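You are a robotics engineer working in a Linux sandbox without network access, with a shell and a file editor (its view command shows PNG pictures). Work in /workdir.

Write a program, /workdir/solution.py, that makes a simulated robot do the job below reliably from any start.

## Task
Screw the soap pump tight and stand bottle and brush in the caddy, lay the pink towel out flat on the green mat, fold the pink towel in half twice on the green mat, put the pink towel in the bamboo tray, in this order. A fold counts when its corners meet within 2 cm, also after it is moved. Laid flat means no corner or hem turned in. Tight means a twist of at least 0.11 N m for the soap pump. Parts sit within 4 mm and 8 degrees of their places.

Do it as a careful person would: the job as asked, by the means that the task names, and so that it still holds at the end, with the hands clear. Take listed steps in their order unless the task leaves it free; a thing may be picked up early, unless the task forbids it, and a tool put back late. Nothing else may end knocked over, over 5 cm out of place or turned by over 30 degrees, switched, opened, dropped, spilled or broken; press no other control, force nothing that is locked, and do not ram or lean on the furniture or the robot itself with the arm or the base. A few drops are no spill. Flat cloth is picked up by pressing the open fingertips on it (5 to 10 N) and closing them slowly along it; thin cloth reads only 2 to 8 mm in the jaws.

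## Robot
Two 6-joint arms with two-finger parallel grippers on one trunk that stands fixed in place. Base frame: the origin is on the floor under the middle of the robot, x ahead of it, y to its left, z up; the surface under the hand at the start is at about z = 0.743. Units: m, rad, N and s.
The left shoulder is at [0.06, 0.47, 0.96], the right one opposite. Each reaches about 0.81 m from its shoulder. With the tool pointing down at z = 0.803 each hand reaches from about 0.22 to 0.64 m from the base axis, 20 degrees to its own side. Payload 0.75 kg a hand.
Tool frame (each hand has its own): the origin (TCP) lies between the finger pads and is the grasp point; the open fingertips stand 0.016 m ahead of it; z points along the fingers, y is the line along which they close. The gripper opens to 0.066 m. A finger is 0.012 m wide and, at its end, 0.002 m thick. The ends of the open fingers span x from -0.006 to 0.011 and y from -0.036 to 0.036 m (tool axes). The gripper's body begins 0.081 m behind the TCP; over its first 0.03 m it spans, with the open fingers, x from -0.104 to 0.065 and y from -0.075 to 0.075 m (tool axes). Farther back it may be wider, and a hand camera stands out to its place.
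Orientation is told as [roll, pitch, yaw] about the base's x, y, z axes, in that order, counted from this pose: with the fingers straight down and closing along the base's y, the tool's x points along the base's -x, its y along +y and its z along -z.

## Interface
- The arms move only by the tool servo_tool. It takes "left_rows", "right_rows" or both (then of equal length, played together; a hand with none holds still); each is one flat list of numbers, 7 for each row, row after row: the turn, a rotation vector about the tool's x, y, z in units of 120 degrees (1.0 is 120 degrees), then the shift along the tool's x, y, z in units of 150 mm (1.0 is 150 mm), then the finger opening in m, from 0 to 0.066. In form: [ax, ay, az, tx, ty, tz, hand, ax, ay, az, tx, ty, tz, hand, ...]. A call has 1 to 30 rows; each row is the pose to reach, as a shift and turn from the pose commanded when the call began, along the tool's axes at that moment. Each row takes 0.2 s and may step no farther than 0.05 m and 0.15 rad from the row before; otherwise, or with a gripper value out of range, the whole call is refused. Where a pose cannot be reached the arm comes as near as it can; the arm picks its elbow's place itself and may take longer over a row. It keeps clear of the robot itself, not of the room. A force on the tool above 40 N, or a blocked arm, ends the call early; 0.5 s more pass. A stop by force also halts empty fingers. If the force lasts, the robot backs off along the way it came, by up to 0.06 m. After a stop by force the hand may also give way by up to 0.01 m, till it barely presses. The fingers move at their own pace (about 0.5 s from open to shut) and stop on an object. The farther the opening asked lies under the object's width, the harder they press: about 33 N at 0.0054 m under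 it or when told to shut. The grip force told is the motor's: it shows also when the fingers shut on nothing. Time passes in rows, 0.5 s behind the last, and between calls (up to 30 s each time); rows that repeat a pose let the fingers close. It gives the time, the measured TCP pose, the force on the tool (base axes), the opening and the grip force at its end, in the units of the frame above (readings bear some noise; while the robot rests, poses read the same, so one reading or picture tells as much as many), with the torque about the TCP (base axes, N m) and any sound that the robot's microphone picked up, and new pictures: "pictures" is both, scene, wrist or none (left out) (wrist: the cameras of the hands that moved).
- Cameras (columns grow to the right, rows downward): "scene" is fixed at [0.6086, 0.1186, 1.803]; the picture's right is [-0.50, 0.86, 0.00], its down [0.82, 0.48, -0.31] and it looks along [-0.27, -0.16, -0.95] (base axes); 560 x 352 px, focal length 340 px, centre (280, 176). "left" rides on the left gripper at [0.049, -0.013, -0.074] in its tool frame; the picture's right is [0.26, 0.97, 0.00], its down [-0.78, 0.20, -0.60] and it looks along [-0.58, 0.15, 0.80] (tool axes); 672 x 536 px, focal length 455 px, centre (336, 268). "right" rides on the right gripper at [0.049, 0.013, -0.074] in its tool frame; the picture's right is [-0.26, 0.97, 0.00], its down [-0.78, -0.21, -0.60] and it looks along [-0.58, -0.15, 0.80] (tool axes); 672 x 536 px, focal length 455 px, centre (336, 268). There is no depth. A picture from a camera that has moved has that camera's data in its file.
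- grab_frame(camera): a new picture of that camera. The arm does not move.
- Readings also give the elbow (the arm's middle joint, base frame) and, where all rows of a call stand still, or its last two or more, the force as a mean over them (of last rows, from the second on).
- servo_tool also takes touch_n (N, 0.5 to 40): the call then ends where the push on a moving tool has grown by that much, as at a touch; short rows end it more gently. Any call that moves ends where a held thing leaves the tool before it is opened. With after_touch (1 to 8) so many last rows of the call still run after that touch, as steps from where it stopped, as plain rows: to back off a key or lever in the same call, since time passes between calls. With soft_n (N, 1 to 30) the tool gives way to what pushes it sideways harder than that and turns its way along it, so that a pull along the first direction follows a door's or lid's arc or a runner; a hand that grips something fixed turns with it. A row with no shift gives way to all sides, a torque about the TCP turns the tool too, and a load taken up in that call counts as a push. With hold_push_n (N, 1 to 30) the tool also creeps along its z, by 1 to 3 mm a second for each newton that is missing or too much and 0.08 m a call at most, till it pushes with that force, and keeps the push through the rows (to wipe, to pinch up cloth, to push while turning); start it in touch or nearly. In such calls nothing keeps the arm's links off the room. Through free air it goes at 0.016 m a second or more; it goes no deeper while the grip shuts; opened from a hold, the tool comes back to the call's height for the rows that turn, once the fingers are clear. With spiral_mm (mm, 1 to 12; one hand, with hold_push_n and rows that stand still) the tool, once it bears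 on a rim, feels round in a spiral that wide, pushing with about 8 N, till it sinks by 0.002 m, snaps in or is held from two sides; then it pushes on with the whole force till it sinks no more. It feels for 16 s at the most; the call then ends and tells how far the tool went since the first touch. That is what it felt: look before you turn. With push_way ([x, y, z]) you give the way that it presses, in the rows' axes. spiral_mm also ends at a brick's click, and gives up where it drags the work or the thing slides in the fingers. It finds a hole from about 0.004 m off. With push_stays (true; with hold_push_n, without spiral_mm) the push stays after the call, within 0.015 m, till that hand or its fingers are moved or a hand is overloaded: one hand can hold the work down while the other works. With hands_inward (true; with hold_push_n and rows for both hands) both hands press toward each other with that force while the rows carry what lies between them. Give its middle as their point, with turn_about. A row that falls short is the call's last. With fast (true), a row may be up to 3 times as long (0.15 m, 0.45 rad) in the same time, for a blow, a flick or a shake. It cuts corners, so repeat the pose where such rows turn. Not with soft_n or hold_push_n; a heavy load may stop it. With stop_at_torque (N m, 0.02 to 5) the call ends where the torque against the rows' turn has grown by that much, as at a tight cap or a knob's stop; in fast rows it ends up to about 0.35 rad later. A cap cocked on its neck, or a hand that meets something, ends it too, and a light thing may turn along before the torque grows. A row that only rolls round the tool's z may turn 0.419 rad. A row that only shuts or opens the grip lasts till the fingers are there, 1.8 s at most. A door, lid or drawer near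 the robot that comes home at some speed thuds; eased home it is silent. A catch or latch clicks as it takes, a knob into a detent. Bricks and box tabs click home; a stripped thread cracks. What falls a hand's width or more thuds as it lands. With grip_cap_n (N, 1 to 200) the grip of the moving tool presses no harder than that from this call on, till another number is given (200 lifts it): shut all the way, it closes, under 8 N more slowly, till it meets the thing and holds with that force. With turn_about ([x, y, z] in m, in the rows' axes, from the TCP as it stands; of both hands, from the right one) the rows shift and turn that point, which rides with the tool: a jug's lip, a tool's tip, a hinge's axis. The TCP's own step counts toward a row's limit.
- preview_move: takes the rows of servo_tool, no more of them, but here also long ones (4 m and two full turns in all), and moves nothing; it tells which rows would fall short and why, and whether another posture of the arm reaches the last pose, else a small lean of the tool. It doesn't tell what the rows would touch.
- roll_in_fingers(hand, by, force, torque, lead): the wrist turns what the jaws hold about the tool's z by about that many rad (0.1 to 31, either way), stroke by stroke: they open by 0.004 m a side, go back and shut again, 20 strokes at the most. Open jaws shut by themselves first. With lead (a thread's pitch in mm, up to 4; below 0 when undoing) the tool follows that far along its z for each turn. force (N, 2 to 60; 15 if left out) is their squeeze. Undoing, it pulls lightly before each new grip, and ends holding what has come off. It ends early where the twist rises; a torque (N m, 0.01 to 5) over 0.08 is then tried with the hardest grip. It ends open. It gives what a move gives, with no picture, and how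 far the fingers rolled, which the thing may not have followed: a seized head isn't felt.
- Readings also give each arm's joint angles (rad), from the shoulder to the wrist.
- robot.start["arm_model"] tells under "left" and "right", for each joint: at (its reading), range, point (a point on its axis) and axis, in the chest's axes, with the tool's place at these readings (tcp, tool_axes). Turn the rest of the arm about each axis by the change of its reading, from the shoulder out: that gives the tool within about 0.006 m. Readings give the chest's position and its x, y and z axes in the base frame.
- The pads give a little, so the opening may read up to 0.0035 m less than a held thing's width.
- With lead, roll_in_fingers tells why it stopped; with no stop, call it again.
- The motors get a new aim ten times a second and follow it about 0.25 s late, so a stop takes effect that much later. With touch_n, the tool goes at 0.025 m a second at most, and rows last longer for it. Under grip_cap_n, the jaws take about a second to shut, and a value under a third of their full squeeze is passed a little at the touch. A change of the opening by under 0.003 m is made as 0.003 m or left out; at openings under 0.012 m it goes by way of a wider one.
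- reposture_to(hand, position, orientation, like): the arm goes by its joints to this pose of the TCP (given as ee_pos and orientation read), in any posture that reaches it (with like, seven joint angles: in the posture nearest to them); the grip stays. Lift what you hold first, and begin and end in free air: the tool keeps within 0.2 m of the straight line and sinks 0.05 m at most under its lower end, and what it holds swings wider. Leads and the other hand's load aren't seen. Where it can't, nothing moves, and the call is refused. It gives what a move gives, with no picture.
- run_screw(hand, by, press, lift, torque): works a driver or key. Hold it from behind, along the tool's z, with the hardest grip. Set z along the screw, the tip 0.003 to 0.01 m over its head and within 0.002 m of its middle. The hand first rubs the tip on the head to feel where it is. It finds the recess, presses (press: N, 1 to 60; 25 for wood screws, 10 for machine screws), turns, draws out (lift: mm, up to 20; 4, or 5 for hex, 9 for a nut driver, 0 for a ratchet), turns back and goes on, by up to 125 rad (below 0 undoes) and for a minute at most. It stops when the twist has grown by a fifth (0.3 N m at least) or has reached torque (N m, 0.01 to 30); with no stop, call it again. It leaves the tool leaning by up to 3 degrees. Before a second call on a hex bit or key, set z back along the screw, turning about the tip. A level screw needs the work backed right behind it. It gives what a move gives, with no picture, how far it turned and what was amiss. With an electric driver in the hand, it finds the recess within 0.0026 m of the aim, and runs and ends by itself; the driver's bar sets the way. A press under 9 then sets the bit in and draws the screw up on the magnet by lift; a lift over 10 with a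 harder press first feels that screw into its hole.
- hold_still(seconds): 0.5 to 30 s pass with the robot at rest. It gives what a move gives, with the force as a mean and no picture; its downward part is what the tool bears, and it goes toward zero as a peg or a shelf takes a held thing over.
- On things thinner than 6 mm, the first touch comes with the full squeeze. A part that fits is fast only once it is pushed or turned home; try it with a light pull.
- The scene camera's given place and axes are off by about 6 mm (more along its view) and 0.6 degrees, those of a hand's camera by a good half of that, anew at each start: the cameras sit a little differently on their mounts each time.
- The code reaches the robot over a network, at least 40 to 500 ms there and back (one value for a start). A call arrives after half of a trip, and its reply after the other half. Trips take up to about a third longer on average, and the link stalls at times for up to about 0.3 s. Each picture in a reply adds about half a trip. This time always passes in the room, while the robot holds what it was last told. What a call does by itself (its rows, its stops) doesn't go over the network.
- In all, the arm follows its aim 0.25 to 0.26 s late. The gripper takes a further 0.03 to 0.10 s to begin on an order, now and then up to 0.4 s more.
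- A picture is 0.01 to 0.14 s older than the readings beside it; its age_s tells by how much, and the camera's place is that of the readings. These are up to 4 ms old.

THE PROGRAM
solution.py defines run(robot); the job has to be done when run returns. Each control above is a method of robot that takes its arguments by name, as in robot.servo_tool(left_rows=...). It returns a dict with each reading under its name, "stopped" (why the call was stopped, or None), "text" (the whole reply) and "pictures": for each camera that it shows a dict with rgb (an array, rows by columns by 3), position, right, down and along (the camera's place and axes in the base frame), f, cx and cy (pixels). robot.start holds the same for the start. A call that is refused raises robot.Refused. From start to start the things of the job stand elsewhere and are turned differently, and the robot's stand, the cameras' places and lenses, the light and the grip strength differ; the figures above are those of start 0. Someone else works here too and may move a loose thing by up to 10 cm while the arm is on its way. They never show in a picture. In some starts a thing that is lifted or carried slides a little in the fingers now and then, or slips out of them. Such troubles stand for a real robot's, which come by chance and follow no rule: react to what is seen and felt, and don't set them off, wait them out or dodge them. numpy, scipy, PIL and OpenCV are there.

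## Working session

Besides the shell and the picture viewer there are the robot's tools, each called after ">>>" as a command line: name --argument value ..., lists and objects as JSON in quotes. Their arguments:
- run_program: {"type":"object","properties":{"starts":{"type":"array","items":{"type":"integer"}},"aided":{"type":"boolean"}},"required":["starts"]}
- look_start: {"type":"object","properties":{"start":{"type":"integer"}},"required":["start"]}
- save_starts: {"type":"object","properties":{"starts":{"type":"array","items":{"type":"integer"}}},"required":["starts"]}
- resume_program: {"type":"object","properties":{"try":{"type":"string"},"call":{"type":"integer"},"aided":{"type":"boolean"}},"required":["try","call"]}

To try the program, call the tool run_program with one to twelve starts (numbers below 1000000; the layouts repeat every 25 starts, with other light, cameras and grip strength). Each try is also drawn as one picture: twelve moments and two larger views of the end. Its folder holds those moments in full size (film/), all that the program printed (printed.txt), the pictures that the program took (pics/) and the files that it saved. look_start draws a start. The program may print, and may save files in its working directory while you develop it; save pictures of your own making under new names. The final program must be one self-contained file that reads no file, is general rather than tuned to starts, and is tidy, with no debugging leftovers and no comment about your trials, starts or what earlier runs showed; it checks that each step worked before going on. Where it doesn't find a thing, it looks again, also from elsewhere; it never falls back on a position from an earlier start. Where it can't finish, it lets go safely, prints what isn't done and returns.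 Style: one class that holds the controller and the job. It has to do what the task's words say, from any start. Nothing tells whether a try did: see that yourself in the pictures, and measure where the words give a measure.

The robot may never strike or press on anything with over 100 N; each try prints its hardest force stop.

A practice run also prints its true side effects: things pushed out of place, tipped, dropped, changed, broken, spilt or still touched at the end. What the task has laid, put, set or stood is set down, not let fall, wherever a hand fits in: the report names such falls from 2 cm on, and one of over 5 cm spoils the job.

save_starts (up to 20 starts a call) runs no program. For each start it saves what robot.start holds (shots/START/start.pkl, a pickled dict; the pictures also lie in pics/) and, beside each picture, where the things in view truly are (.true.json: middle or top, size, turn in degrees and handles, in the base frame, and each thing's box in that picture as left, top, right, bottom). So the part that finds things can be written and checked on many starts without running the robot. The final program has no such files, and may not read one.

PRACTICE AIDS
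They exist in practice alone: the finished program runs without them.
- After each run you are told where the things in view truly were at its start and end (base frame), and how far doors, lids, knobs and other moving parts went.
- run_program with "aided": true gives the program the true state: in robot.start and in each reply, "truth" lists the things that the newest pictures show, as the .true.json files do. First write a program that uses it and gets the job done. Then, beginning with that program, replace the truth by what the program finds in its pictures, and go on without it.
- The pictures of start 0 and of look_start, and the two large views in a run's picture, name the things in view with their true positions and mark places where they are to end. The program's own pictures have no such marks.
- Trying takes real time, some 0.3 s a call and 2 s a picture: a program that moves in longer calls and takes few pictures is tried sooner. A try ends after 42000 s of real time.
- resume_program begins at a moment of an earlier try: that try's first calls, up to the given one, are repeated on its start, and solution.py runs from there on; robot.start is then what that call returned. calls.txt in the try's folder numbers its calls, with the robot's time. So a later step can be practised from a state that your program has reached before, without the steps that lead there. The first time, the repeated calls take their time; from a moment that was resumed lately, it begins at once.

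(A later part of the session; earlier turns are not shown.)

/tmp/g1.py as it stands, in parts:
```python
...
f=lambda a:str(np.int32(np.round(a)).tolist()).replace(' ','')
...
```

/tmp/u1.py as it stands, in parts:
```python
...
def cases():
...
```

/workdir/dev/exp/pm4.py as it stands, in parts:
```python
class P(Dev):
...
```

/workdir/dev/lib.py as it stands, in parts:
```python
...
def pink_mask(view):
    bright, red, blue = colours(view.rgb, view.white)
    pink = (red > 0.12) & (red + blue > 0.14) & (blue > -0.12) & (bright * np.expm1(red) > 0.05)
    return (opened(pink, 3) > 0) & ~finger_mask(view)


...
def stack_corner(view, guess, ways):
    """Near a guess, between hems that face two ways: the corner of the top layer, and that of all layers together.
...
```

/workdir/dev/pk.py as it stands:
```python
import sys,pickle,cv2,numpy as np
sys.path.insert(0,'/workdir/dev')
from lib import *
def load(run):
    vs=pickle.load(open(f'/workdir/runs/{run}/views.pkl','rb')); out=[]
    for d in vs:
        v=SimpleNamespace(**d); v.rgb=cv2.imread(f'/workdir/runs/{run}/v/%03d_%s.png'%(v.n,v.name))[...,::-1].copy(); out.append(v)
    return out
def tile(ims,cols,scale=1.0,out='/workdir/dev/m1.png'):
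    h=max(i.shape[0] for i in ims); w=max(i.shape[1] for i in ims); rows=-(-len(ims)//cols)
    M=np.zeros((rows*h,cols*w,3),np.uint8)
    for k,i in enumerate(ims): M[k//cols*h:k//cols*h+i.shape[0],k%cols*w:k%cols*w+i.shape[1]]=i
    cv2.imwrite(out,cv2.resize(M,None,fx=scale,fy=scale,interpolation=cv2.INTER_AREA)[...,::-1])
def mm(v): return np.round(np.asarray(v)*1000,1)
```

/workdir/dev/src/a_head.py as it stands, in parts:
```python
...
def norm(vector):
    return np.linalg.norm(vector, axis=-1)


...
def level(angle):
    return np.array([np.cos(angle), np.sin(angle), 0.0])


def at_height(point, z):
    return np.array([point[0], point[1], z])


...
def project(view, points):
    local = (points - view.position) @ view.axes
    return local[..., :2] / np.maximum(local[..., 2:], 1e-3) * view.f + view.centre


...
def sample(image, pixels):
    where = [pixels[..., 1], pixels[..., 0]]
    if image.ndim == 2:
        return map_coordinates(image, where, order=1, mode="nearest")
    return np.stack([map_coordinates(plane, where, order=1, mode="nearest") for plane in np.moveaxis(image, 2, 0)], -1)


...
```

View /workdir/dev/m1.png

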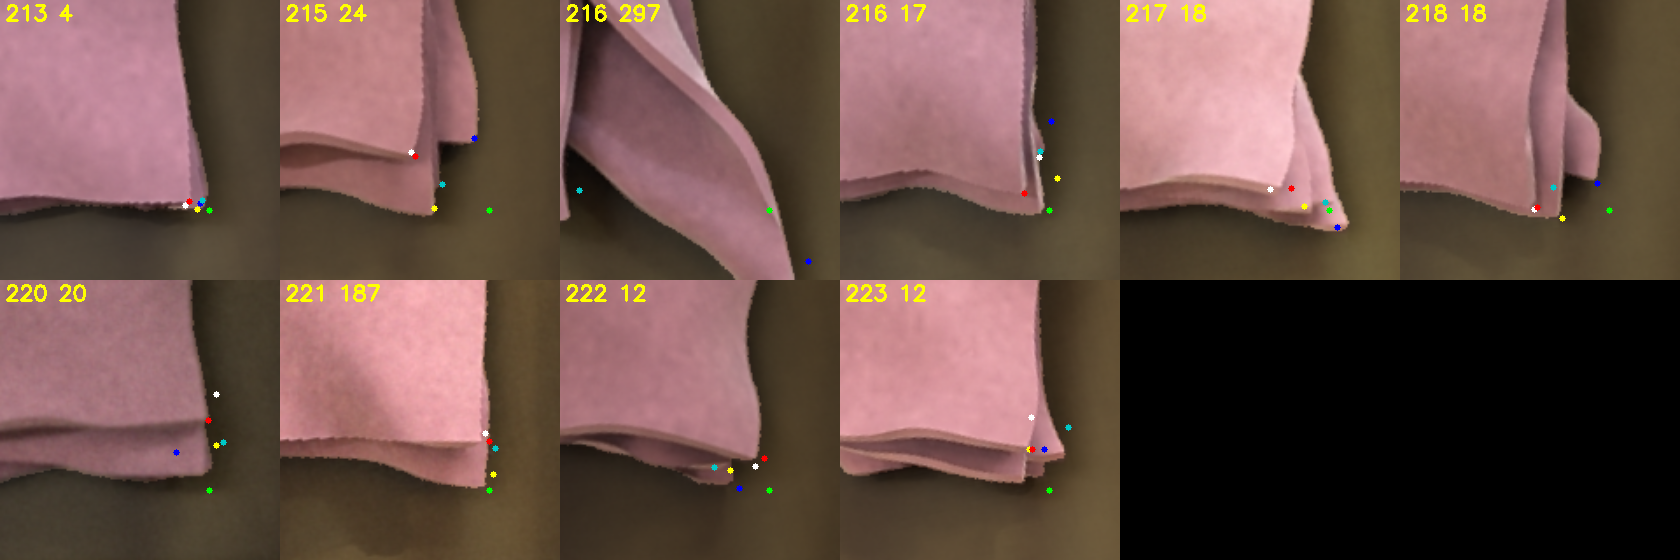

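```bash
cd /tmp; cat > /tmp/u2.py <<'E'
import sys,re,glob,ast; sys.path.insert(0,'/workdir/dev'); sys.path.insert(0,'/tmp')
from pk import *
from g1 import f
from u1 import cases
def tips_of(view, corner, ways):
    steps = np.arange(-0.035, 0.015, 0.0005)
    points = corner + steps[:, None, None] * ways[0] + steps[:, None] * ways[1]
    points = points[sample(pink_mask(view).astype(np.float32), project(view, points)) > 0.5]
    return np.array([points[np.argsort(points @ (level(a)[:2] @ ways))[-5:]].mean(0) for a in np.radians([20, 45, 70])])
def show(name,v,corner,C,ways):
    try: top,outer=stack_corner(v,corner-.005*ways.sum(0),ways)
    except Exception as e: print(name,e); return
    T=tips_of(v,outer,ways); P=np.vstack([T,top])
    tr=max(norm((a-b)[:2]) for a in C for b in C)*1000
    print(name,'true %3.0f'%tr,'gap %3.0f'%(norm(outer-top)*1000),'spread %3.0f'%(norm(P[:,None]-P).max()*1000),f((P-outer)@ways.T*1000),f((C-outer)@ways.T*1000))
ways=np.array([level(0),level(-np.pi/2)])
for name,v,corner,C in cases(): show(name,v,corner,C,ways)
print()
ways=np.array([level(-np.pi/2),level(np.pi)])
for r in sorted(glob.glob('/workdir/runs/02[57]_*')):
    vs=pickle.load(open(r+'/views.pkl','rb'))
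    for l in open(r+'/log.txt'):
        if '] order' in l: order=ast.literal_eval(l.split('order')[1]); continue
        m=re.search(r'\] gap right (\d+) ',l)
        if not m: continue
        n=int(m[1]); v=SimpleNamespace(**vs[n]); v.rgb=cv2.imread(r+'/v/%03d_right.png'%n)[...,::-1].copy()
        C=np.array([t for t in vs[n]['truth'] if t['name']=='pink towel'][0]['own_corners'])[order]
        if max(norm((a-b)[:2]) for a in C for b in C)>.08: continue
        show(r[-3:],v,at_height(C.mean(0),.761),C,ways)
E
python3 u2.py
```

```text
213 true   4 gap   6 spread   4 [[-1,-3],[-1,-2],[-3,-2],[-2,-6]] [[-2,-3],[-3,-2],[0,-3],[-1,-6]]
215 true  24 gap  26 spread  26 [[1,-18],[0,-17],[-21,-4],[-15,-21]] [[-21,-5],[-7,-14],[0,-16],[-15,-21]]
216 true 297 gap   0 spread  15 [[14,5],[14,5],[14,5],[0,0]] [[15,11],[-4,-52],[-74,-272],[-86,-190]]
216 true  17 gap   9 spread   6 [[1,-4],[0,-3],[-1,-2],[-5,-7]] [[-26,0],[-17,-3],[-9,2],[-15,-2]]
217 true  18 gap  13 spread  19 [[5,3],[5,4],[4,5],[-6,-11]] [[5,2],[-2,-1],[0,-6],[-4,-14]]
218 true  18 gap  21 spread  20 [[2,-16],[-5,-9],[-11,-4],[-1,-21]] [[-7,-4],[-6,-17],[3,-14],[0,-21]]
220 true  20 gap  20 spread  15 [[-5,-2],[-5,-1],[-7,0],[-20,0]] [[-11,-10],[-14,4],[-13,2],[-27,2]]
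221 true 187 gap  14 spread  13 [[-2,-3],[-2,-2],[-2,-2],[-14,0]] [[-185,-50],[-13,1],[-5,1],[-16,-1]]
222 true  12 gap   9 spread  13 [[-2,-12],[-7,-7],[-11,-4],[-9,-2]] [[0,-9],[-6,-16],[-5,-11],[-6,-4]]
223 true  12 gap  13 spread  10 [[-4,-5],[-10,4],[-10,4],[-12,-5]] [[-13,-3],[-18,5],[-11,-5],[-19,-4]]

100 true  11 gap  11 spread  10 [[-1,-2],[-1,-1],[-2,0],[-11,0]] [[1,-3],[-3,-2],[-6,-3],[-9,-7]]
100 true  11 gap  11 spread  10 [[-1,-2],[-2,-1],[-3,0],[-11,0]] [[1,-4],[-3,-3],[-6,-4],[-9,-8]]
101 true   9 gap  10 spread   9 [[-2,-3],[-3,-2],[-3,-1],[-3,-10]] [[-1,-3],[0,-5],[1,-9],[-2,-12]]
101 true   9 gap  10 spread   8 [[-1,-3],[-2,-2],[-3,-2],[-2,-10]] [[-1,-3],[0,-5],[1,-9],[-2,-12]]
101 true  16 gap  13 spread  16 [[-2,-2],[-4,2],[-5,2],[-2,-13]] [[0,-2],[-3,2],[-3,-5],[-2,-14]]
101 true  16 gap  13 spread  16 [[-2,-3],[-5,2],[-5,2],[-2,-13]] [[0,-2],[-3,2],[-3,-5],[-2,-14]]
101 true  17 gap  13 spread  14 [[-2,-13],[-7,-2],[-8,-2],[-1,-13]] [[-16,-8],[-6,-3],[-3,-9],[0,-15]]
101 true  15 gap   7 spread   8 [[-4,-7],[-5,-6],[-10,-3],[-3,-6]] [[-18,-9],[-9,-5],[-7,-5],[-3,-7]]
101 true  21 gap   8 spread   6 [[-3,-4],[-3,-3],[-4,-2],[-8,-1]] [[-23,-7],[-12,-5],[-8,-3],[-2,-4]]
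102 true   8 gap  11 spread   9 [[1,-7],[1,-6],[-6,-2],[-7,-9]] [[-4,2],[2,-3],[3,-1],[-4,-4]]
102 true   8 gap  10 spread   9 [[1,-7],[0,-6],[-6,-2],[-6,-9]] [[-3,2],[3,-3],[4,-1],[-3,-4]]
102 true  26 gap   0 spread   3 [[0,-3],[-1,-2],[-2,-1],[0,0]] [[-23,2],[-14,-1],[3,1],[3,3]]
102 true  26 gap   4 spread   2 [[-5,-1],[-6,0],[-6,0],[-4,0]] [[-20,-16],[-3,-14],[-1,-7],[-3,4]]
102 true  34 gap  44 spread  53 [[7,14],[7,14],[6,14],[-44,-1]] [[-14,-1],[1,6],[7,12],[9,24]]
103 true  21 gap  24 spread  21 [[-2,-2],[-3,0],[-3,0],[-19,-15]] [[-5,-3],[0,-2],[-8,-5],[-16,-16]]
103 true  21 gap  25 spread  22 [[-3,-2],[-4,0],[-4,0],[-20,-15]] [[-4,-3],[1,-2],[-7,-5],[-15,-16]]
103 true  28 gap  19 spread  28 [[6,5],[5,8],[5,8],[-16,-10]] [[4,0],[10,8],[0,2],[-11,-11]]
103 true  21 gap  13 spread  23 [[11,5],[10,6],[9,6],[-6,-11]] [[-1,1],[12,6],[4,0],[-2,-9]]
104 true  17 gap  18 spread  18 [[0,-6],[-1,-5],[-12,0],[-4,-17]] [[-18,-3],[-16,-2],[-5,-8],[-10,-18]]
104 true  17 gap  18 spread  19 [[1,-6],[0,-5],[-11,0],[-4,-17]] [[-16,-4],[-14,-3],[-3,-9],[-8,-19]]
104 true  26 gap  27 spread  26 [[-2,3],[-3,4],[-3,4],[-25,-9]] [[-15,3],[-15,2],[-7,3],[-29,-11]]
104 true  21 gap  24 spread  22 [[-6,6],[-6,7],[-7,8],[-23,-7]] [[-14,-1],[-18,2],[-13,7],[-28,-7]]
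104 true  15 gap  19 spread  16 [[-3,-3],[-4,-2],[-5,-1],[-18,-8]] [[-16,-9],[-15,-5],[-9,-3],[-22,-11]]
105 true  12 gap  13 spread  11 [[-1,-3],[-2,-2],[-7,1],[-10,-8]] [[0,-8],[-5,-6],[-2,-10],[-10,-15]]
105 true  12 gap  12 spread  11 [[0,-2],[-1,-1],[-6,1],[-10,-7]] [[2,-7],[-3,-5],[0,-9],[-8,-14]]
119 true  11 gap  10 spread  11 [[0,-10],[-6,-2],[-8,-2],[-8,-5]] [[-11,-3],[-8,-4],[-3,-11],[-10,-8]]
119 true  11 gap  11 spread  10 [[0,-9],[-6,-2],[-7,-1],[-9,-6]] [[-10,-3],[-7,-4],[-2,-11],[-9,-8]]
119 true  11 gap   4 spread   7 [[-2,-5],[-5,1],[-5,1],[-4,0]] [[-6,-13],[-9,-3],[-3,-8],[-5,-2]]
119 true  17 gap   8 spread  12 [[-7,-2],[-8,0],[-9,1],[0,-8]] [[-15,-17],[-22,-6],[-6,-12],[-9,-1]]
119 true  24 gap   4 spread  20 [[0,-19],[-7,-3],[-9,-2],[-4,-1]] [[-10,-27],[-18,-11],[-1,-20],[-9,-3]]
120 true  11 gap   7 spread   7 [[0,-1],[-1,0],[-2,0],[-7,0]] [[-4,3],[-10,0],[1,3],[-7,0]]
120 true  11 gap   8 spread   7 [[0,-1],[-1,0],[-1,0],[-8,0]] [[-4,2],[-10,-1],[1,2],[-7,-1]]
120 true  18 gap  15 spread  12 [[-4,-4],[-4,-3],[-5,-3],[-15,0]] [[-16,-3],[-19,-5],[-2,0],[-14,1]]
120 true  17 gap  17 spread  12 [[-5,1],[-5,2],[-6,2],[-17,0]] [[-18,-1],[-20,-1],[-4,5],[-15,2]]
120 true  22 gap  11 spread  10 [[-2,-3],[-2,-2],[-3,-2],[-11,0]] [[-22,-9],[-19,-6],[-2,1],[-12,3]]
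121 true  16 gap  20 spread  18 [[-2,-12],[-3,-11],[-16,-1],[-15,-14]] [[-12,-2],[-15,2],[-2,-7],[-14,-11]]
121 true  16 gap  20 spread  17 [[-2,-11],[-2,-10],[-16,-1],[-16,-13]] [[-11,-3],[-14,1],[-1,-8],[-13,-12]]
121 true  14 gap  16 spread  16 [[-1,-7],[-1,-7],[-10,-1],[-16,-1]] [[-8,1],[-7,-9],[-1,-4],[-15,-1]]
121 true  14 gap  16 spread  16 [[-1,-7],[-1,-6],[-9,-1],[-16,-1]] [[-7,1],[-6,-9],[0,-4],[-14,-1]]
121 true  19 gap  17 spread  20 [[0,-11],[-1,-10],[-18,-1],[-16,-1]] [[-15,-4],[-8,-12],[2,-7],[-15,1]]
121 true  17 gap  11 spread  14 [[-3,-12],[-6,-8],[-13,-2],[-11,-2]] [[-20,-5],[-15,-16],[-3,-8],[-10,-1]]
122 true  15 gap  17 spread  16 [[0,-7],[-4,-2],[-6,0],[-6,-16]] [[-2,-6],[-3,-4],[2,-10],[-4,-19]]
122 true  15 gap  16 spread  15 [[0,-6],[-5,0],[-6,1],[-6,-15]] [[-2,-6],[-3,-4],[2,-10],[-4,-19]]
122 true  18 gap   6 spread   8 [[0,-7],[-1,-6],[-7,-2],[0,-6]] [[-17,-12],[-4,-6],[1,-11],[0,-12]]
122 true  16 gap   7 spread   5 [[-3,-4],[-3,-3],[-7,-1],[-7,0]] [[-12,-18],[-6,-7],[-1,-7],[-4,-5]]
122 true  18 gap   7 spread   3 [[-4,-1],[-5,1],[-5,1],[-7,0]] [[-15,-17],[-8,-9],[-1,-7],[-2,-5]]
123 true  13 gap  12 spread  14 [[-1,-9],[-1,-8],[-13,-1],[-10,-6]] [[-10,5],[-6,-1],[1,-2],[-8,-1]]
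123 true  13 gap  11 spread  14 [[0,-9],[0,-8],[-11,-1],[-9,-7]] [[-9,4],[-5,-2],[2,-3],[-7,-2]]
123 true  19 gap  17 spread  17 [[-3,-8],[-3,-7],[-18,0],[-17,0]] [[-21,3],[-11,-1],[-2,-1],[-15,5]]
123 true  18 gap  16 spread  15 [[-2,-6],[-3,-6],[-15,1],[-16,0]] [[-19,-6],[-12,-2],[-2,-1],[-12,5]]
123 true  26 gap  14 spread  15 [[-3,-9],[-3,-8],[-13,0],[-14,0]] [[-28,-1],[-16,-2],[-2,-2],[-10,6]]
124 true  10 gap  14 spread  12 [[-3,-3],[-4,-2],[-4,-2],[-4,-13]] [[-1,-2],[-4,-10],[1,-10],[-3,-12]]
124 true  10 gap   8 spread   7 [[-2,-3],[-3,-2],[-4,-1],[-3,-8]] [[0,-3],[-3,-11],[2,-11],[-2,-13]]
124 true  13 gap   8 spread   9 [[-3,-9],[-7,-1],[-8,-1],[-3,-7]] [[-6,-3],[-15,-5],[-3,-8],[-3,-10]]
124 true  15 gap  11 spread  13 [[-2,-8],[-2,-8],[-13,-1],[-9,-7]] [[-12,-2],[-16,-3],[-5,-7],[-2,-7]]
124 true  23 gap   2 spread   2 [[-2,-2],[-2,-1],[-3,-1],[-2,0]] [[-16,-6],[-26,0],[-10,-4],[-3,-1]]
124 true  25 gap  10 spread  26 [[4,-21],[-2,-9],[-12,-1],[-10,-1]] [[2,-11],[6,-21],[-6,-4],[-10,-2]]
124 true  25 gap  10 spread  25 [[5,-20],[-3,-6],[-10,-1],[-10,0]] [[3,-11],[7,-21],[-5,-4],[-9,-2]]
213 true  15 gap  17 spread  16 [[-2,-7],[-6,-1],[-7,-1],[-4,-16]] [[-5,2],[-1,-7],[-2,-4],[-5,-13]]
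215 true  17 gap  16 spread  15 [[-1,-9],[-1,-8],[-13,0],[-14,-8]] [[-16,-5],[-12,-2],[0,-10],[-13,-10]]
215 true  28 gap  30 spread  28 [[0,-12],[0,-11],[-13,-1],[-11,-28]] [[0,-13],[-12,-2],[-1,-18],[-9,-30]]
216 true  23 gap  15 spread  24 [[0,-18],[-7,-2],[-7,-1],[-15,0]] [[-4,2],[-3,-5],[3,-13],[-13,3]]
216 true  12 gap  10 spread  10 [[0,-1],[-1,0],[-1,0],[-10,0]] [[-8,-2],[-3,2],[2,4],[-8,2]]
217 true   6 gap   7 spread   4 [[-1,-3],[-1,-2],[-3,-1],[-4,-6]] [[-2,3],[-6,2],[-2,0],[-7,0]]
218 true  19 gap  19 spread  20 [[-1,-5],[-1,-4],[-9,0],[-2,-19]] [[-8,-3],[-5,-12],[-1,-7],[-3,-21]]
220 true  25 gap  31 spread  26 [[-4,-12],[-9,-3],[-10,-2],[-13,-28]] [[-9,0],[-3,-8],[-10,-4],[-14,-25]]
220 true  13 gap  15 spread  14 [[0,-2],[-1,0],[-3,1],[-13,-7]] [[2,2],[0,4],[0,3],[-10,-3]]
221 true  15 gap  14 spread  14 [[-1,-5],[-1,-3],[-11,1],[-14,0]] [[-7,-8],[-9,3],[0,-2],[-15,1]]
222 true  22 gap  23 spread  20 [[-2,-9],[-2,-8],[-19,-2],[-22,-7]] [[-13,-11],[-20,-3],[0,-11],[-21,-9]]
222 true   8 gap   6 spread   6 [[-1,-3],[-1,-2],[-2,-2],[-6,0]] [[2,-4],[-6,-3],[-1,-5],[-6,-3]]
223 true  16 gap  19 spread  17 [[-2,-10],[-3,-9],[-17,0],[-18,-4]] [[-14,5],[-15,6],[-1,-2],[-16,1]]
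224 true  22 gap  22 spread  20 [[-4,-1],[-5,1],[-6,2],[-16,-15]] [[-26,-6],[-22,-8],[-5,-1],[-17,-19]]
```

```bash
cd /workdir/dev; sed -n 1,250p src/m_things.py
```

```text
    # ------------------------------------------------------------ finding the small things

    def drawn(self, view, *shapes):
        """The part of a picture that these things cover, with a margin."""
        parts = [placed(self.things[shape.name], part) for shape in shapes if shape.name in self.things
                 for part in shape.parts + shape.bulk]
        return cv2.dilate(silhouette(view, parts).view(np.uint8), np.ones((7, 7), np.uint8)) > 0

    def notice(self, view, shape, track=False):
        """Notes where a thing rests, if a picture shows it. Tracking, its last pose is tried first."""
        last, pose, quality = self.things.get(shape.name), None, 0
        hidden = self.drawn(view, *[CADDY] * (shape is PUMP))
        if track:
            pose, quality = fit_outline(view, shape, last, CLOSE_BY, hidden)
            pose = at_height(pose[0], last[0][2]), pose[1]
        if quality < (0.4 if track and not stands(last) and shape is not PUMP else 0.75):
            pose = find(view, shape, self.mat, hidden, self.retrying)
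            if pose is not None and shape in (PUMP, DISPENSER) and stands(pose) and view.name != "scene":
                pose = pose[0], facing_nozzle(view, pose[0] + (shape is DISPENSER) * SCREWED)
        if pose is not None:
            self.things[shape.name] = pose
        self.seen(shape, pose, quality)
        return pose is not None

    def middle(self, shape):
        return placed(self.things[shape.name], shape.middle)

    def locate(self, shape):
        """Looks for a thing where it was last, then with the scene camera, then all over the table."""
        def close_look(spot):
            distance = norm((spot - self.arm["left"].links.shoulder)[:2])
            return self.notice(self.watch("left", spot, 0.3, np.clip(2 * distance - 0.45, 0, 0.4)), shape, shape is FILLED)

        if shape.name in self.things and close_look(self.middle(shape)):
            return
        self.park("left")
        if self.notice(self.look("scene"), shape) and close_look(self.middle(shape)):
            return
        for x, y in ((0.3, 0.4), (0.47, 0.4), (0.64, 0.4), (0.64, 0.22), (0.47, 0.22), (0.3, 0.22), (0.3, 0.03), (0.47, 0.03)):
            if close_look(np.array([x, y, TABLE_Z + 0.03])) and close_look(self.middle(shape)):
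                return
        raise RuntimeError(f"the {shape.name} was not found")

    # ------------------------------------------------------------ taking, carrying and setting down

    def columns(self, but):
        """Upright cylinders (x, y, top, radius) that hold the small things, except one."""
        return np.array([[*placed(pose, np.array(middle)) + radius * UP, radius] for name, pose in self.things.items()
                         if SHAPES[name] is not but for middle, radius in SHAPES[name].columns]).reshape(-1, 4)

    def has_room(self, position, axes, opening, shape, margin, hand="left"):
        """Whether a hand can come to a pose from above without touching anything but a thing."""
        if (not all(self.within_reach(hand, position + rise * UP, axes) for rise in (0, 0.035))
                or abs(self.solve(hand, position, axes)[4]) < 0.15
                or any(alike((position, axes), pose, 0.08, 0.2) for pose in self.arm[hand].refused)):
            return False
        points, columns = placed((position, axes), gripper_points(opening)), self.columns(shape)
        beside = norm(points[:, None, :2] - columns[:, :2]) - columns[:, 3]
        platform = np.maximum(points[:, 0] - PLATFORM_X, points[:, 2] - PLATFORM_Z)
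        own_base = norm((points - self.arm[hand].links.shoulder)[:, :2]) - BASE_RADIUS
        return (np.all(np.maximum(beside, 2 * (points[:, 2:] - columns[:, 2])) > margin)
                and platform.min() > 0.012 + margin / 2 and own_base.min() > margin
                and points[:, 2].min() > ground_height(self.mat, position) + 0.001)

    def upright_grips(self, shape, feet, grip, opening):
        """Tool poses with one common lean that hold a round thing standing at each of several places."""
        for margin in (0.014, 0.007, 0.0):
            for lean in np.radians(sorted(range(-32, 53, 4), key=lambda lean: abs(lean - 1))):
                poses = []
                for foot in feet:
                    frames = (tool_axes(self.outward("left", foot) + spin, lean)
                              for spin in np.radians(sorted(range(-135, 136, 15), key=abs)))
                    options = ((foot + grip[0] * UP - axes @ [PAD_X, 0, grip[1]], axes) for axes in frames)
                    poses.append(next((pose for pose in options if self.has_room(*pose, opening, shape, margin)), None))
                if all(poses):
                    return poses
        raise RuntimeError(f"there is no room to hold the {shape.name}")

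    def collar_grip(self, shape, pose, height):
        """A tool pose over the pump's collar, with the nozzle between the fingers."""
        out = self.outward("left", pose[0])
        for _, axes in leanings(out + wrap(heading(pose[1][:, 0]) - out, np.pi), out, 30):
            if stands(pose) and self.has_room(pose[0] + height * UP, axes, 0.055, shape, 0.002):
                return pose[0] + height * UP, axes
        raise RuntimeError(f"there is no room to hold the {shape.name}")

    def waist_grip(self, shape, pose):
        """A tool pose that holds a lying thing across its waist."""
        waist, along = placed(pose, shape.waist[0] * UP), heading(pose[1][:, 2])
        options = sorted(((cost + 1.5 * abs(off), axes)
                          for off in ((0, -15, 15, -30, 30, -75, 75) if shape is PUMP else (0, -12, 12))
                          for cost, axes in leanings(along + np.radians(off), self.outward("left", waist), 45)),
                         key=lambda option: option[0])
        for margin in (0.008, 0.0):
            for _, axes in options:
                for rise in np.arange(0, 0.26 * shape.waist[1], 0.003):
                    position = waist + rise * UP - axes @ [PAD_X, 0, 0.007]
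                    if not stands(pose) and self.has_room(position, axes, shape.waist[1] + 0.017, shape, margin):
                        return position, axes
        raise RuntimeError(f"there is no room to hold the {shape.name}")

    def take(self, shape, plan, opening, force, hover):
        """Grips a thing with the left hand as a plan for its pose says, following it if it is moved meanwhile."""
        for _ in range(5):
            first = self.things[shape.name]
            spot, frame = plan(first)
            self.travel("left", self.pulled_in("left", spot - hover * frame[:, 2] + 0.012 * frame[:, 0], frame), frame, opening)
            for _ in range(2):
                if not self.notice(self.look("left"), shape, track=True):
                    self.locate(shape)
                    break
                if not alike(first, self.things[shape.name], 0.007, 0.25):
                    break
                swing = about_z(heading((self.things[shape.name][1] @ first[1].T)[:, 0]))
                position, axes = self.middle(shape) + swing @ (spot - placed(first, shape.middle)), swing @ frame
                self.move("left", position - 0.8 * hover * axes[:, 2], axes)
            else:
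                return self.close_on(shape, position, axes, force)
        raise RuntimeError(f"the {shape.name} could not be approached")

    def close_on(self, shape, position, axes, force):
        """The last stretch of a grip, corrected by a look between the fingers."""
        expected = self.things[shape.name]
        stopped = self.move("left", position, axes, step=0.012)
        pose, quality = fit_outline(self.look("left"), shape, expected, CLOSE_BY, reach=0.005)
        self.seen(shape, pose, quality)
        if stopped or (quality < 0.4 and stands(expected)):
            raise RuntimeError(f"the {shape.name} is not between the fingers")
        if quality < 0.4:
            pose = expected
        shift = placed(pose, shape.middle) - placed(expected, shape.middle)
        self.move("left", position + np.clip(shift, [-0.01, -0.01, 0], 0.01))
        self.settle("left", 0.0012, 0.002, 4)
        origin, frame = in_frame(self.pose("left"), pose)
        width = self.set_fingers("left", 0.0, 7, grip_cap_n=force)
        self.say("grip", shape.name, mm(width), mm(origin))
        if abs(width - (shape.width if stands(pose) else shape.waist[1])) > 0.005:
            raise RuntimeError(f"the {shape.name} could not be gripped")
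        self.held = origin - np.array([0, origin[1] - frame[1, 2] * (origin @ frame[:, 2]), 0]), frame
        self.cargo, self.things[shape.name] = shape, pose

    def foot(self):
        return placed(self.pose("left"), self.held[0])

    def check_hold(self):
        shape = self.cargo
        self.things[shape.name] = compose(self.pose("left"), self.held)
        if self.width("left") < shape.width - 0.008:
            self.cargo = None
            raise RuntimeError(f"the {shape.name} slipped from the fingers")

    def turned_like(self, axes):
        """The left tool's axes, turned about the vertical to face the way these do."""
        first = self.goal("left")[1]
        return about_z(heading((axes @ first.T)[:, 0])) @ first

    def carry(self, position, axes):
        """Carries the held thing to above a tool pose, by the way on which it can stay lowest."""
        shape, (start, first) = self.cargo, self.goal("left")
        columns, swing = self.columns(shape), heading((axes @ first.T)[:, 0])
        spin = self.spin("left") + swing - wrap(self.outward("left", position) - self.outward("left", start))
        swing += wrap(spin) - spin
        body = placed(compose((start, first), self.held), np.vstack(shape.parts + shape.bulk))
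        under, radius = start[2] - body[:, 2].min(), norm((body - self.foot())[:, :2]).max()
        shares = np.linspace(0, 1, 2 + int(max(norm(position - start) / 0.022, abs(swing) / 0.12)))
        frames = [about_z(share * swing) @ first for share in shares]
        aside = np.cross(unit(at_height(position - start, 0)), UP)
        options = []
        for bow in np.linspace(-0.16, 0.16, 9):
            points = start + shares[:, None] * (position - start) + bow * np.sin(np.pi * shares)[:, None] * aside
            feet = points + [frame @ self.held[0] for frame in frames]
            near = norm(feet[:, None, :2] - columns[:, :2]) < columns[:, 3] + radius + 0.02
            floor = np.where(near, columns[:, 2], MAT_Z).max(1, initial=MAT_Z) + 0.015 + under
            floor[-1] = max(floor[-1], position[2])
            points[:, 2] = (floor - 0.02 * np.maximum(np.abs(np.subtract.outer(*[np.arange(len(floor))] * 2)) - 1, 0)).max(1)
            fine = all(self.has_room(point, frame, shape.width, shape, 0.004) for point, frame in zip(points[1:-1], frames[1:-1]))
            options.append((points[:, 2].mean() + 0.05 * abs(bow) + (not fine), points))
        cost, points = min(options, key=lambda option: option[0])
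        if cost > 1.5:
            points = options[4][1]
            points[:, 2] = np.maximum(points[:, 2], columns[:, 2].max() + 0.015 + under)
        path = []
        for point, frame in zip(points, frames):
            path += self.line("left", self.pulled_in("left", point, frame), frame, 0.033, path[-1] if path else None)
        stopped = self.follow({"left": path})
        self.check_hold()
        if stopped:
            raise RuntimeError(f"the way of the {shape.name} was blocked")

    def put_down(self, foot, axes=None):
        """Carries the held thing's foot to a spot of the mat and sets it down there."""
        here, first = self.goal("left")
        if axes is None:
            swing = self.outward("left", foot) - self.outward("left", here) - self.spin("left")
            frames = [about_z(swing + extra) @ first for extra in np.radians(sorted(range(-135, 136, 15), key=abs))]
            axes = next((frame for frame in frames
                         if self.has_room(foot - frame @ self.held[0], frame, OPEN, self.cargo, 0.005)), frames[0])
        self.carry(foot - axes @ self.held[0], axes)
        self.set_down(foot - axes @ self.held[0])

    def set_down(self, position):
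        """Lowers what the left hand holds until it rests, and lets go."""
        shape = self.cargo
        self.move("left", position + 0.008 * UP, step=0.01)
        self.settle("left", 0.003, 0.002, 2)
        self.check_hold()
        self.move("left", position - 0.001 * UP, step=0.003, free=False)
        self.things[shape.name] = compose((position, self.goal("left")[1]), self.held)
        self.let_go()

    def let_go(self):
        """Opens the left hand and draws it back from what stands between its fingers."""
        self.cargo = None
        self.set_fingers("left", min(OPEN, max(self.arm["left"].opening, self.width("left") + 0.022)), 4)
        here, axes = self.goal("left")
        if here[2] < SAFE_Z:
            self.move("left", self.pulled_in("left", here - 0.07 * axes[:, 2], axes), step=0.02)

    def recover(self):
        """After a step has failed: sets down what is held, and gets both hands clear."""
        if self.cargo:
            upright = stands(self.things[self.cargo.name])
            self.resync("left")
            with suppress(RuntimeError):
                self.put_down(standing_spot(self.cargo) if upright else LYING_SPOT + lying_height(self.cargo) * UP)
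        self.let_go()
        if self.goal("right")[0][2] < SAFE_Z:
            self.release_bottle()

    # ------------------------------------------------------------ fitting one thing into another

    def sight(self, base, mouth):
        """Measures the held thing and another in one picture. Returns the offset from its foot to a spot of the other."""
        shape, view = self.cargo, self.look("left")
        self.check_hold()
        pose, quality = fit_outline(view, shape, self.things[shape.name], IN_HAND, reach=0.005)
        self.seen(shape, pose, quality, self.things[shape.name])
        if quality > 0.6:
            self.things[shape.name], self.held = pose, in_frame(self.pose("left"), pose)
        hidden = self.drawn(view, *(other for other in SHAPES.values() if other not in (base, CADDY)))
        origin, axes = self.things[base.name]
        origin = at_height(origin, max(origin[2], ground_height(self.mat, origin) - 0.0007))
        pose, quality = fit_outline(view, base, (origin, axes), CLOSE_BY * [1, 1, 0.5, 1, 1, 0.3], hidden)
        self.seen(base, pose, quality, self.things[base.name])
        if quality > 0.3:
            self.things[base.name] = pose
        elif base is FILLED:
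            quality = fit_outline(view, DISPENSER, self.in_hole(DISPENSER, base), CLOSE_BY / 2, self.drawn(view, shape), 0.004)[1] / 2
        return placed(self.things[base.name], mouth) - self.foot(), quality
```

```bash
cd /workdir/dev; sed -n 250,471p src/m_things.py; head -5 ../runs/027_start213/calls.txt; grep -i -c "force" ../runs/027_*/calls.txt; grep -h -i "stop" ../runs/027_*/log.txt | cut -c1-200 | head -40
```

```text
        return placed(self.things[base.name], mouth) - self.foot(), quality

    def press_down(self, distance):
        """Lowers the left hand in short steps straight over its spot, until it has gone so far or bears on something."""
        spot = self.goal("left")[0]
        aim = spot.copy()
        for height in np.arange(0.004, distance + 0.008, 0.004):
            aim[2] = spot[2] - height
            stopped = self.move("left", aim, step=0.0021, free=False)
            drift = self.pose("left")[0] - at_height(spot, aim[2])
            if stopped or drift[2] > 0.006:
                return
            aim -= np.clip(0.5 * drift, -0.0008, 0.0008)

    def seat(self, base, mouth, axes, depth, play, aside=0.0):
        """Brings the held thing's foot over an opening of another thing and lowers it in by a depth."""
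        def aim(offset):
            frame = self.goal("left")[1]
            frame = turn(turn_between((frame @ self.held[1])[:, 2], UP)) @ frame
            return placed(self.things[base.name], mouth) + offset - frame @ self.held[0], frame

        axes = self.turned_like(axes)
        self.carry(placed(self.things[base.name], mouth) + 0.025 * UP + aside * axes[:, 0] - axes @ self.held[0], axes)
        self.set_fingers("left", 0.0, 4)
        if self.sight(base, mouth)[1] < 0.3:
            raise RuntimeError(f"the {base.name} is not where it was")
        for nudge in ([0, 0, 0], [0, 0, 0], [1, 0, 0], [-1, 0, 0], [0, 1, 0], [0, -1, 0]):
            self.move("left", *aim(0.014 * UP), step=0.02)
            self.sight(base, mouth)
            self.move("left", *aim(0.005 * UP + play * axes @ nudge), step=0.005)
            self.settle("left", 0.0006, 0.003, 6)
            self.say("settled", mm(self.pose("left")[0] - self.goal("left")[0])); self.truth_line(self.cargo, base)
            self.press_down(depth + 0.005)
            sunk = self.sight(base, mouth)[0]
            self.say("sunk", mm(sunk)); self.truth_line(self.cargo, base)
            if sunk[2] > 0.3 * depth:
                return
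        raise RuntimeError(f"the {self.cargo.name} does not go into its place")

    # ------------------------------------------------------------ the pump, the bottle and the brush

    def fetch_bottle(self):
        """Stands the bottle on the mat, where both hands reach it."""
        def grips(pose):
            return self.upright_grips(BOTTLE, [pose[0], BOTTLE_SPOT], (0.06, 0.0), OPEN)

        self.take(BOTTLE, lambda pose: grips(pose)[0], OPEN, 25, 0.085)
        self.put_down(BOTTLE_SPOT)

    def lay_outward(self, shape):
        """Moves a lying thing to the mat, with its top pointing away from the left shoulder as far as the wrist can turn it."""
        self.take(shape, lambda pose: self.waist_grip(shape, pose), shape.waist[1] + 0.017, 15 if shape is PUMP else 25, 0.07)
        facing = heading(-self.unleaned("left")[:, 0])
        spin = np.clip(wrap(facing - heading(self.things[shape.name][1][:, 2])), -2.5, 2.5)
        axes = about_z(self.outward("left", LYING_SPOT) + spin - facing) @ self.goal("left")[1]
        foot = LYING_SPOT - shape.waist[0] * axes @ self.held[1][:, 2]
        self.put_down(at_height(foot, MAT_Z + lying_height(shape)), axes)

    def stand_up(self, shape):
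        """Takes a lying thing with the hand leaning back, and swings it upright."""
        pose, spot = self.things[shape.name], standing_spot(shape)
        axes = tool_axes(heading(pose[1][:, 2]), np.radians(-38))
        position = placed(pose, shape.waist[0] * UP) - axes @ [PAD_X, 0, 0.008]
        self.travel("left", position - 1.3 * shape.waist[1] * axes[:, 2], axes, min(shape.waist[1] + 0.019, OPEN))
        self.close_on(shape, position, axes, 10 if shape is PUMP else 25)
        frame = tool_axes(self.outward("left", spot), np.radians(50))
        body = placed(self.held, np.vstack(shape.parts + shape.bulk))
        end = at_height(spot - frame @ self.held[0], MAT_Z - (body @ frame.T)[:, 2].min())
        path = self.line("left", position + 0.03 * UP)
        self.follow({"left": path + self.line("left", end + 0.025 * UP, frame, start=path[-1])})
        self.set_down(end)

    def set_upright(self, shape):
        """Finds a thing, and stands it on the mat if it lies."""
        for _ in range(5):
            self.locate(shape)
            pose = self.things[shape.name]
            if stands(pose):
                return
            aside = wrap(heading(pose[1][:, 2]) - self.outward("left", LYING_SPOT))
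            if abs(aside) < 0.3 and norm((placed(pose, shape.waist[0] * UP) - LYING_SPOT)[:2]) < 0.025:
                self.stand_up(shape)
            else:
                self.lay_outward(shape)
        raise RuntimeError(f"the {shape.name} does not come to stand")

    def hold_bottle(self, shape):
        """The right hand grips the bottle from the side. It looks for it, unless the left hand holds it by its pump."""
        pose = self.things[shape.name]
        axes = tool_axes(self.outward("right", pose[0]) + 0.35, np.radians(85))
        grip = 0.066 * UP - axes @ [PAD_X, 0, 0.004]
        self.travel("right", pose[0] + grip - 0.08 * axes[:, 2] + 0.005 * UP, axes, OPEN)
        for back in (0.04, 0.0):
            if shape is BOTTLE:
                pose, quality = fit_outline(self.look("right"), shape, pose, CLOSE_BY * [1, 1, 1.5, 3, 3, 1], reach=0.012)
                self.seen(shape, pose, quality, self.things[shape.name])
                if quality < 0.35:
                    raise RuntimeError("the soap bottle is not where it was")
            self.move("right", pose[0] + grip - back * axes[:, 2], step=0.012)
        self.settle("right", tries=3)
        if abs(self.set_fingers("right", 0.0, 7, grip_cap_n=25) - BOTTLE.width) > 0.005:
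            raise RuntimeError("the soap bottle could not be held")

    def release_bottle(self):
        self.set_fingers("right", OPEN)
        here, axes = self.goal("right")
        self.move("right", here - 0.08 * axes[:, 2], step=0.02)
        self.move("right", at_height(self.goal("right")[0], SAFE_Z))
        self.park("right")

    def put_on_pump(self):
        """Brings the bottle and the pump to the mat, and seats the pump on the bottle's neck."""
        self.set_upright(BOTTLE)
        if norm((self.things[BOTTLE.name][0] - BOTTLE_SPOT)[:2]) > 0.02:
            self.fetch_bottle()
        self.set_upright(PUMP)
        self.take(PUMP, lambda pose: self.collar_grip(PUMP, pose, COLLAR_GRIP), 0.055, 30, 0.065)
        self.hold_bottle(BOTTLE)
        yaw = self.outward("left", BOTTLE_SPOT) + 0.5
        self.seat(BOTTLE, NECK - 0.0019 * level(yaw) @ self.things[BOTTLE.name][1], tool_axes(yaw), 0.0065, 0.0012)
        del self.things[PUMP.name]
        self.things[DISPENSER.name] = self.things.pop(BOTTLE.name)

    def take_dispenser(self):
        self.take(DISPENSER, lambda pose: self.collar_grip(DISPENSER, pose, SCREWED[2] + COLLAR_GRIP), 0.055, 30, 0.06)

    def regrip_collar(self, collar, back):
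        """Opens the left hand, turns it back by an angle, and takes the collar anew with the fingers upright."""
        self.set_fingers("left", OPEN)
        self.move("left", collar, self.unleaned("left"))
        self.roll("left", -back)
        if not self.arm["left"].sure:
            self.resync("left")
        self.move("left", collar, self.unleaned("left"))
        self.settle("left", 0.0012, 0.002, 3)
        if abs(self.set_fingers("left", 0.0, 6, grip_cap_n=30) - PUMP.width) > 0.005:
            raise RuntimeError("the soap pump could not be gripped")
        self.move("left", collar - 0.003 * UP, free=False)

    def twist(self):
        """The torque with which the pump's collar resists being turned on."""
        if not -0.005 < self.width("left") - PUMP.width < 0.002:
            raise RuntimeError("the fingers are not on the soap pump's collar")
        axes = forward(self.arm["left"].links, self.read_joints("left"))[1]
        self.say("twist %.2f" % (-axes[:, 2] @ self.reading["left_ft_torque"]), mm(self.pose("left")[0]), mm(self.width("left")), "room %.2f" % self.roll_room("left")[1], (self.reading["stopped"] or "")[:70]); self.truth_line(PUMP, BOTTLE)
        return -axes[:, 2] @ self.reading["left_ft_torque"]

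    def tighten(self, collar):
        """Screws the seated pump tight: in long strokes while it runs freely, then in small steps until it resists.

        The hand goes back by half turns, which keep the nozzle between its fingers."""
        if norm(self.goal("left")[1][:2, 2]) > 0.05:
            self.regrip_collar(collar, 0.0)
        free_steps, last = 0, 0.0
        for _ in range(50):
            if self.roll_room("left")[1] < 0.15 + 0.5 * (free_steps > 0):
                self.regrip_collar(collar, np.pi)
                free_steps = min(free_steps, 0)
            if free_steps > 0:
                stopped = self.roll("left", self.roll_room("left")[1] - 0.6, 0.2, stop_at_torque=0.12)[1]
                free_steps = -3 if stopped else 0
            else:
                self.roll("left", 0.15)
            twist = self.twist()
            if min(twist, last) > TIGHT or (twist > 2 * TIGHT and last > TIGHT / 2):
                return
            free_steps, last = free_steps + (twist < TIGHT / 2), twist
        raise RuntimeError("the soap pump does not get tight")

    def screw_on_pump(self):
        if DISPENSER.name in self.things:
            self.set_upright(DISPENSER)
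            self.take_dispenser()
            self.cargo = None
            self.hold_bottle(DISPENSER)
            rim = self.foot() + SCREWED + 0.004 * UP
        else:
            self.put_on_pump()
            self.cargo = None
            rim = self.foot() - 0.002 * UP
        self.state("on")
        self.tighten(rim + COLLAR_GRIP * UP)
        self.let_go()
        self.release_bottle()

    def in_hole(self, shape, caddy):
        return placed(self.things[caddy.name], HOLES[shape.name] - 0.026 * UP), np.eye(3)

    def stand_in_caddy(self, shape, caddy):
        def grips(pose):
            return self.upright_grips(shape, [pose[0], self.in_hole(shape, caddy)[0] + 0.002 * UP], (0.055, 0.006), 0.05)

        self.locate(caddy)
        self.set_upright(shape)
        if shape is BRUSH:
            self.take(shape, lambda pose: grips(pose)[0], 0.05, 25, 0.06)
            axes = grips(self.things[shape.name])[1][1]
        else:
            self.take_dispenser()
            out = self.outward("left", self.in_hole(shape, caddy)[0])
            axes = tool_axes(out + wrap(heading(self.things[caddy.name][1][:, 1]) - out, np.pi))
        self.seat(caddy, HOLES[shape.name], axes, 0.026, 0.003, 0.03)
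        self.let_go()
        place = self.in_hole(shape, caddy)
        pose, quality = fit_outline(self.look("left"), shape, place, CLOSE_BY)
        self.seen(shape, pose, quality, place)
        if quality < 0.5 or norm(pose[0] - place[0]) > 0.012:
            raise RuntimeError(f"the {shape.name} does not stand in the caddy")

    def fill_caddy(self):
        scene = self.look("scene")
        for shape in (CADDY, BOTTLE, BRUSH, PUMP):
            self.notice(scene, shape)
        self.persist(self.recover, self.screw_on_pump)
        self.steps_done = 1
        self.state("tight")
        self.persist(self.recover, self.stand_in_caddy, DISPENSER, CADDY)
        self.steps_done = 2
        del self.things[DISPENSER.name]
        self.things[FILLED.name] = self.things.pop(CADDY.name)
        self.persist(self.recover, self.stand_in_caddy, BRUSH, FILLED)
        self.rise("left")
1 0.8 s reposture_to
2 1.6 s reposture_to
3 2.6 s servo_tool
4 5.3 s servo_tool
5 5.4 s grab_frame
../runs/027_start213/calls.txt:0
../runs/027_start214/calls.txt:0
../runs/027_start215/calls.txt:0
../runs/027_start216/calls.txt:0
../runs/027_start217/calls.txt:0
../runs/027_start218/calls.txt:0
../runs/027_start219/calls.txt:0
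../runs/027_start220/calls.txt:0
../runs/027_start221/calls.txt:0
../runs/027_start222/calls.txt:0
../runs/027_start223/calls.txt:0
../runs/027_start224/calls.txt:0
[319.2] stroke 3.04 [308.5  30.4 856.7] 30.4 stopped in row 16 (left hand): the torque grew by the amount asked; the commanded pose is 
[329.5] stroke 0.13 [308.6  30.5 856.6] 31.0 stopped in row 3 (left hand): the torque grew by the amount asked; the commanded pose is n
[199.9] stroke 2.41 [314.3  26.5 862.1] 30.4 stopped in row 13 (left hand): the torque grew by the amount asked; the commanded pose is 
[211.4] stroke 0.34 [312.7  22.8 861.5] 30.7 stopped in row 3 (left hand): the torque grew by the amount asked; the commanded pose is n
[212.4] stroke 1.74 [311.4  30.8 860.7] 31.2 stopped in row 10 (left hand): the torque grew by the amount asked; the commanded pose is 
[214.0] stroke 0.28 [313.7  32.3 860.9] 30.6 stopped in row 3 (left hand): the torque grew by the amount asked; the commanded pose is n
[213.7] stroke 2.96 [308.2  32.6 861. ] 30.4 stopped in row 16 (left hand): the torque grew by the amount asked; the commanded pose is 
[224.2] stroke 0.08 [309.4  31.7 860. ] 31.4 stopped in row 3 (left hand): the torque grew by the amount asked; the commanded pose is n
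[457.0] left 7 at [249.5 152.4 774.4] err [ 7.7  7.8 -1.1] F [2.7, -6.1, -0.2] w 39.9 stopped in row 6 (right hand): the arm was blocked (arm near the robot's body); the commanded pose is now the meas
[457.0] right 7 at [ 237.3 -227.7  774.2] err [ 8.7  0.3 -1.3] F [-4.8, -5.6, 1.2] w 39.6 stopped in row 6 (right hand): the arm was blocked (arm near the robot's body); the commanded pose is now the 
[196.3] stroke 3.09 [316.9  25.  859.5] 30.5 stopped in row 16 (left hand): the torque grew by the amount asked; the commanded pose is 
[206.1] stroke 0.08 [316.6  24.6 858.8] 30.5 stopped in row 3 (left hand): the torque grew by the amount asked; the commanded pose is n
[ 49.6] left 20 at [478.2 233.9 821.7] err [167.1 206.    3. ] F [6.8, -3.3, 1.7] w 8.3 stopped in row 9 (left hand): the held thing left the tool; the commanded pose is now the measured one
[308.6] stroke 2.83 [311.5  31.7 861.9] 30.4 stopped in row 16 (left hand): the torque grew by the amount asked; the commanded pose is 
[319.1] stroke 0.06 [309.3  32.  858.9] 30.4 stopped in row 2 (left hand): the torque grew by the amount asked; the commanded pose is n
[207.2] stroke 2.93 [310.2  31.6 864.6] 30.9 stopped in row 16 (left hand): the torque grew by the amount asked; the commanded pose is 
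[218.9] stroke 0.26 [310.9  30.8 863.1] 30.7 stopped in row 3 (left hand): the torque grew by the amount asked; the commanded pose is n
[211.2] stroke 2.92 [311.4  31.3 862.3] 31.2 stopped in row 16 (left hand): the torque grew by the amount asked; the commanded pose is 
[224.0] stroke 0.30 [310.3  29.1 863.1] 30.6 stopped in row 3 (left hand): the torque grew by the amount asked; the commanded pose is n
[424.8] left 12 at [281.  214.1 761.7] err [-31.    1.1   1.1] F [-1.0, -0.5, 7.1] w 53.9 stopped in row 2 (left hand): the force on the tool passed its limit at 42 N (the readings are from after the 
[424.8] right 12 at [ 250.4 -162.   769.5] err [-32.9   4.3   0.2] F [-0.1, 1.0, 0.4] w 51.8 stopped in row 2 (left hand): the force on the tool passed its limit at 42 N (the readings are from after t
[230.6] stroke 2.91 [309.8  32.5 861.4] 31.0 stopped in row 16 (left hand): the torque grew by the amount asked; the commanded pose is 
[243.3] stroke 0.18 [311.5  31.6 859.7] 30.7 stopped in row 3 (left hand): the torque grew by the amount asked; the commanded pose is n
[249.3] stroke 2.83 [311.7  32.2 864.5] 31.2 stopped in row 16 (left hand): the torque grew by the amount asked; the commanded pose is 
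[261.9] stroke 0.28 [311.4  32.  862.7] 30.4 stopped in row 3 (left hand): the torque grew by the amount asked; the commanded pose is n
```

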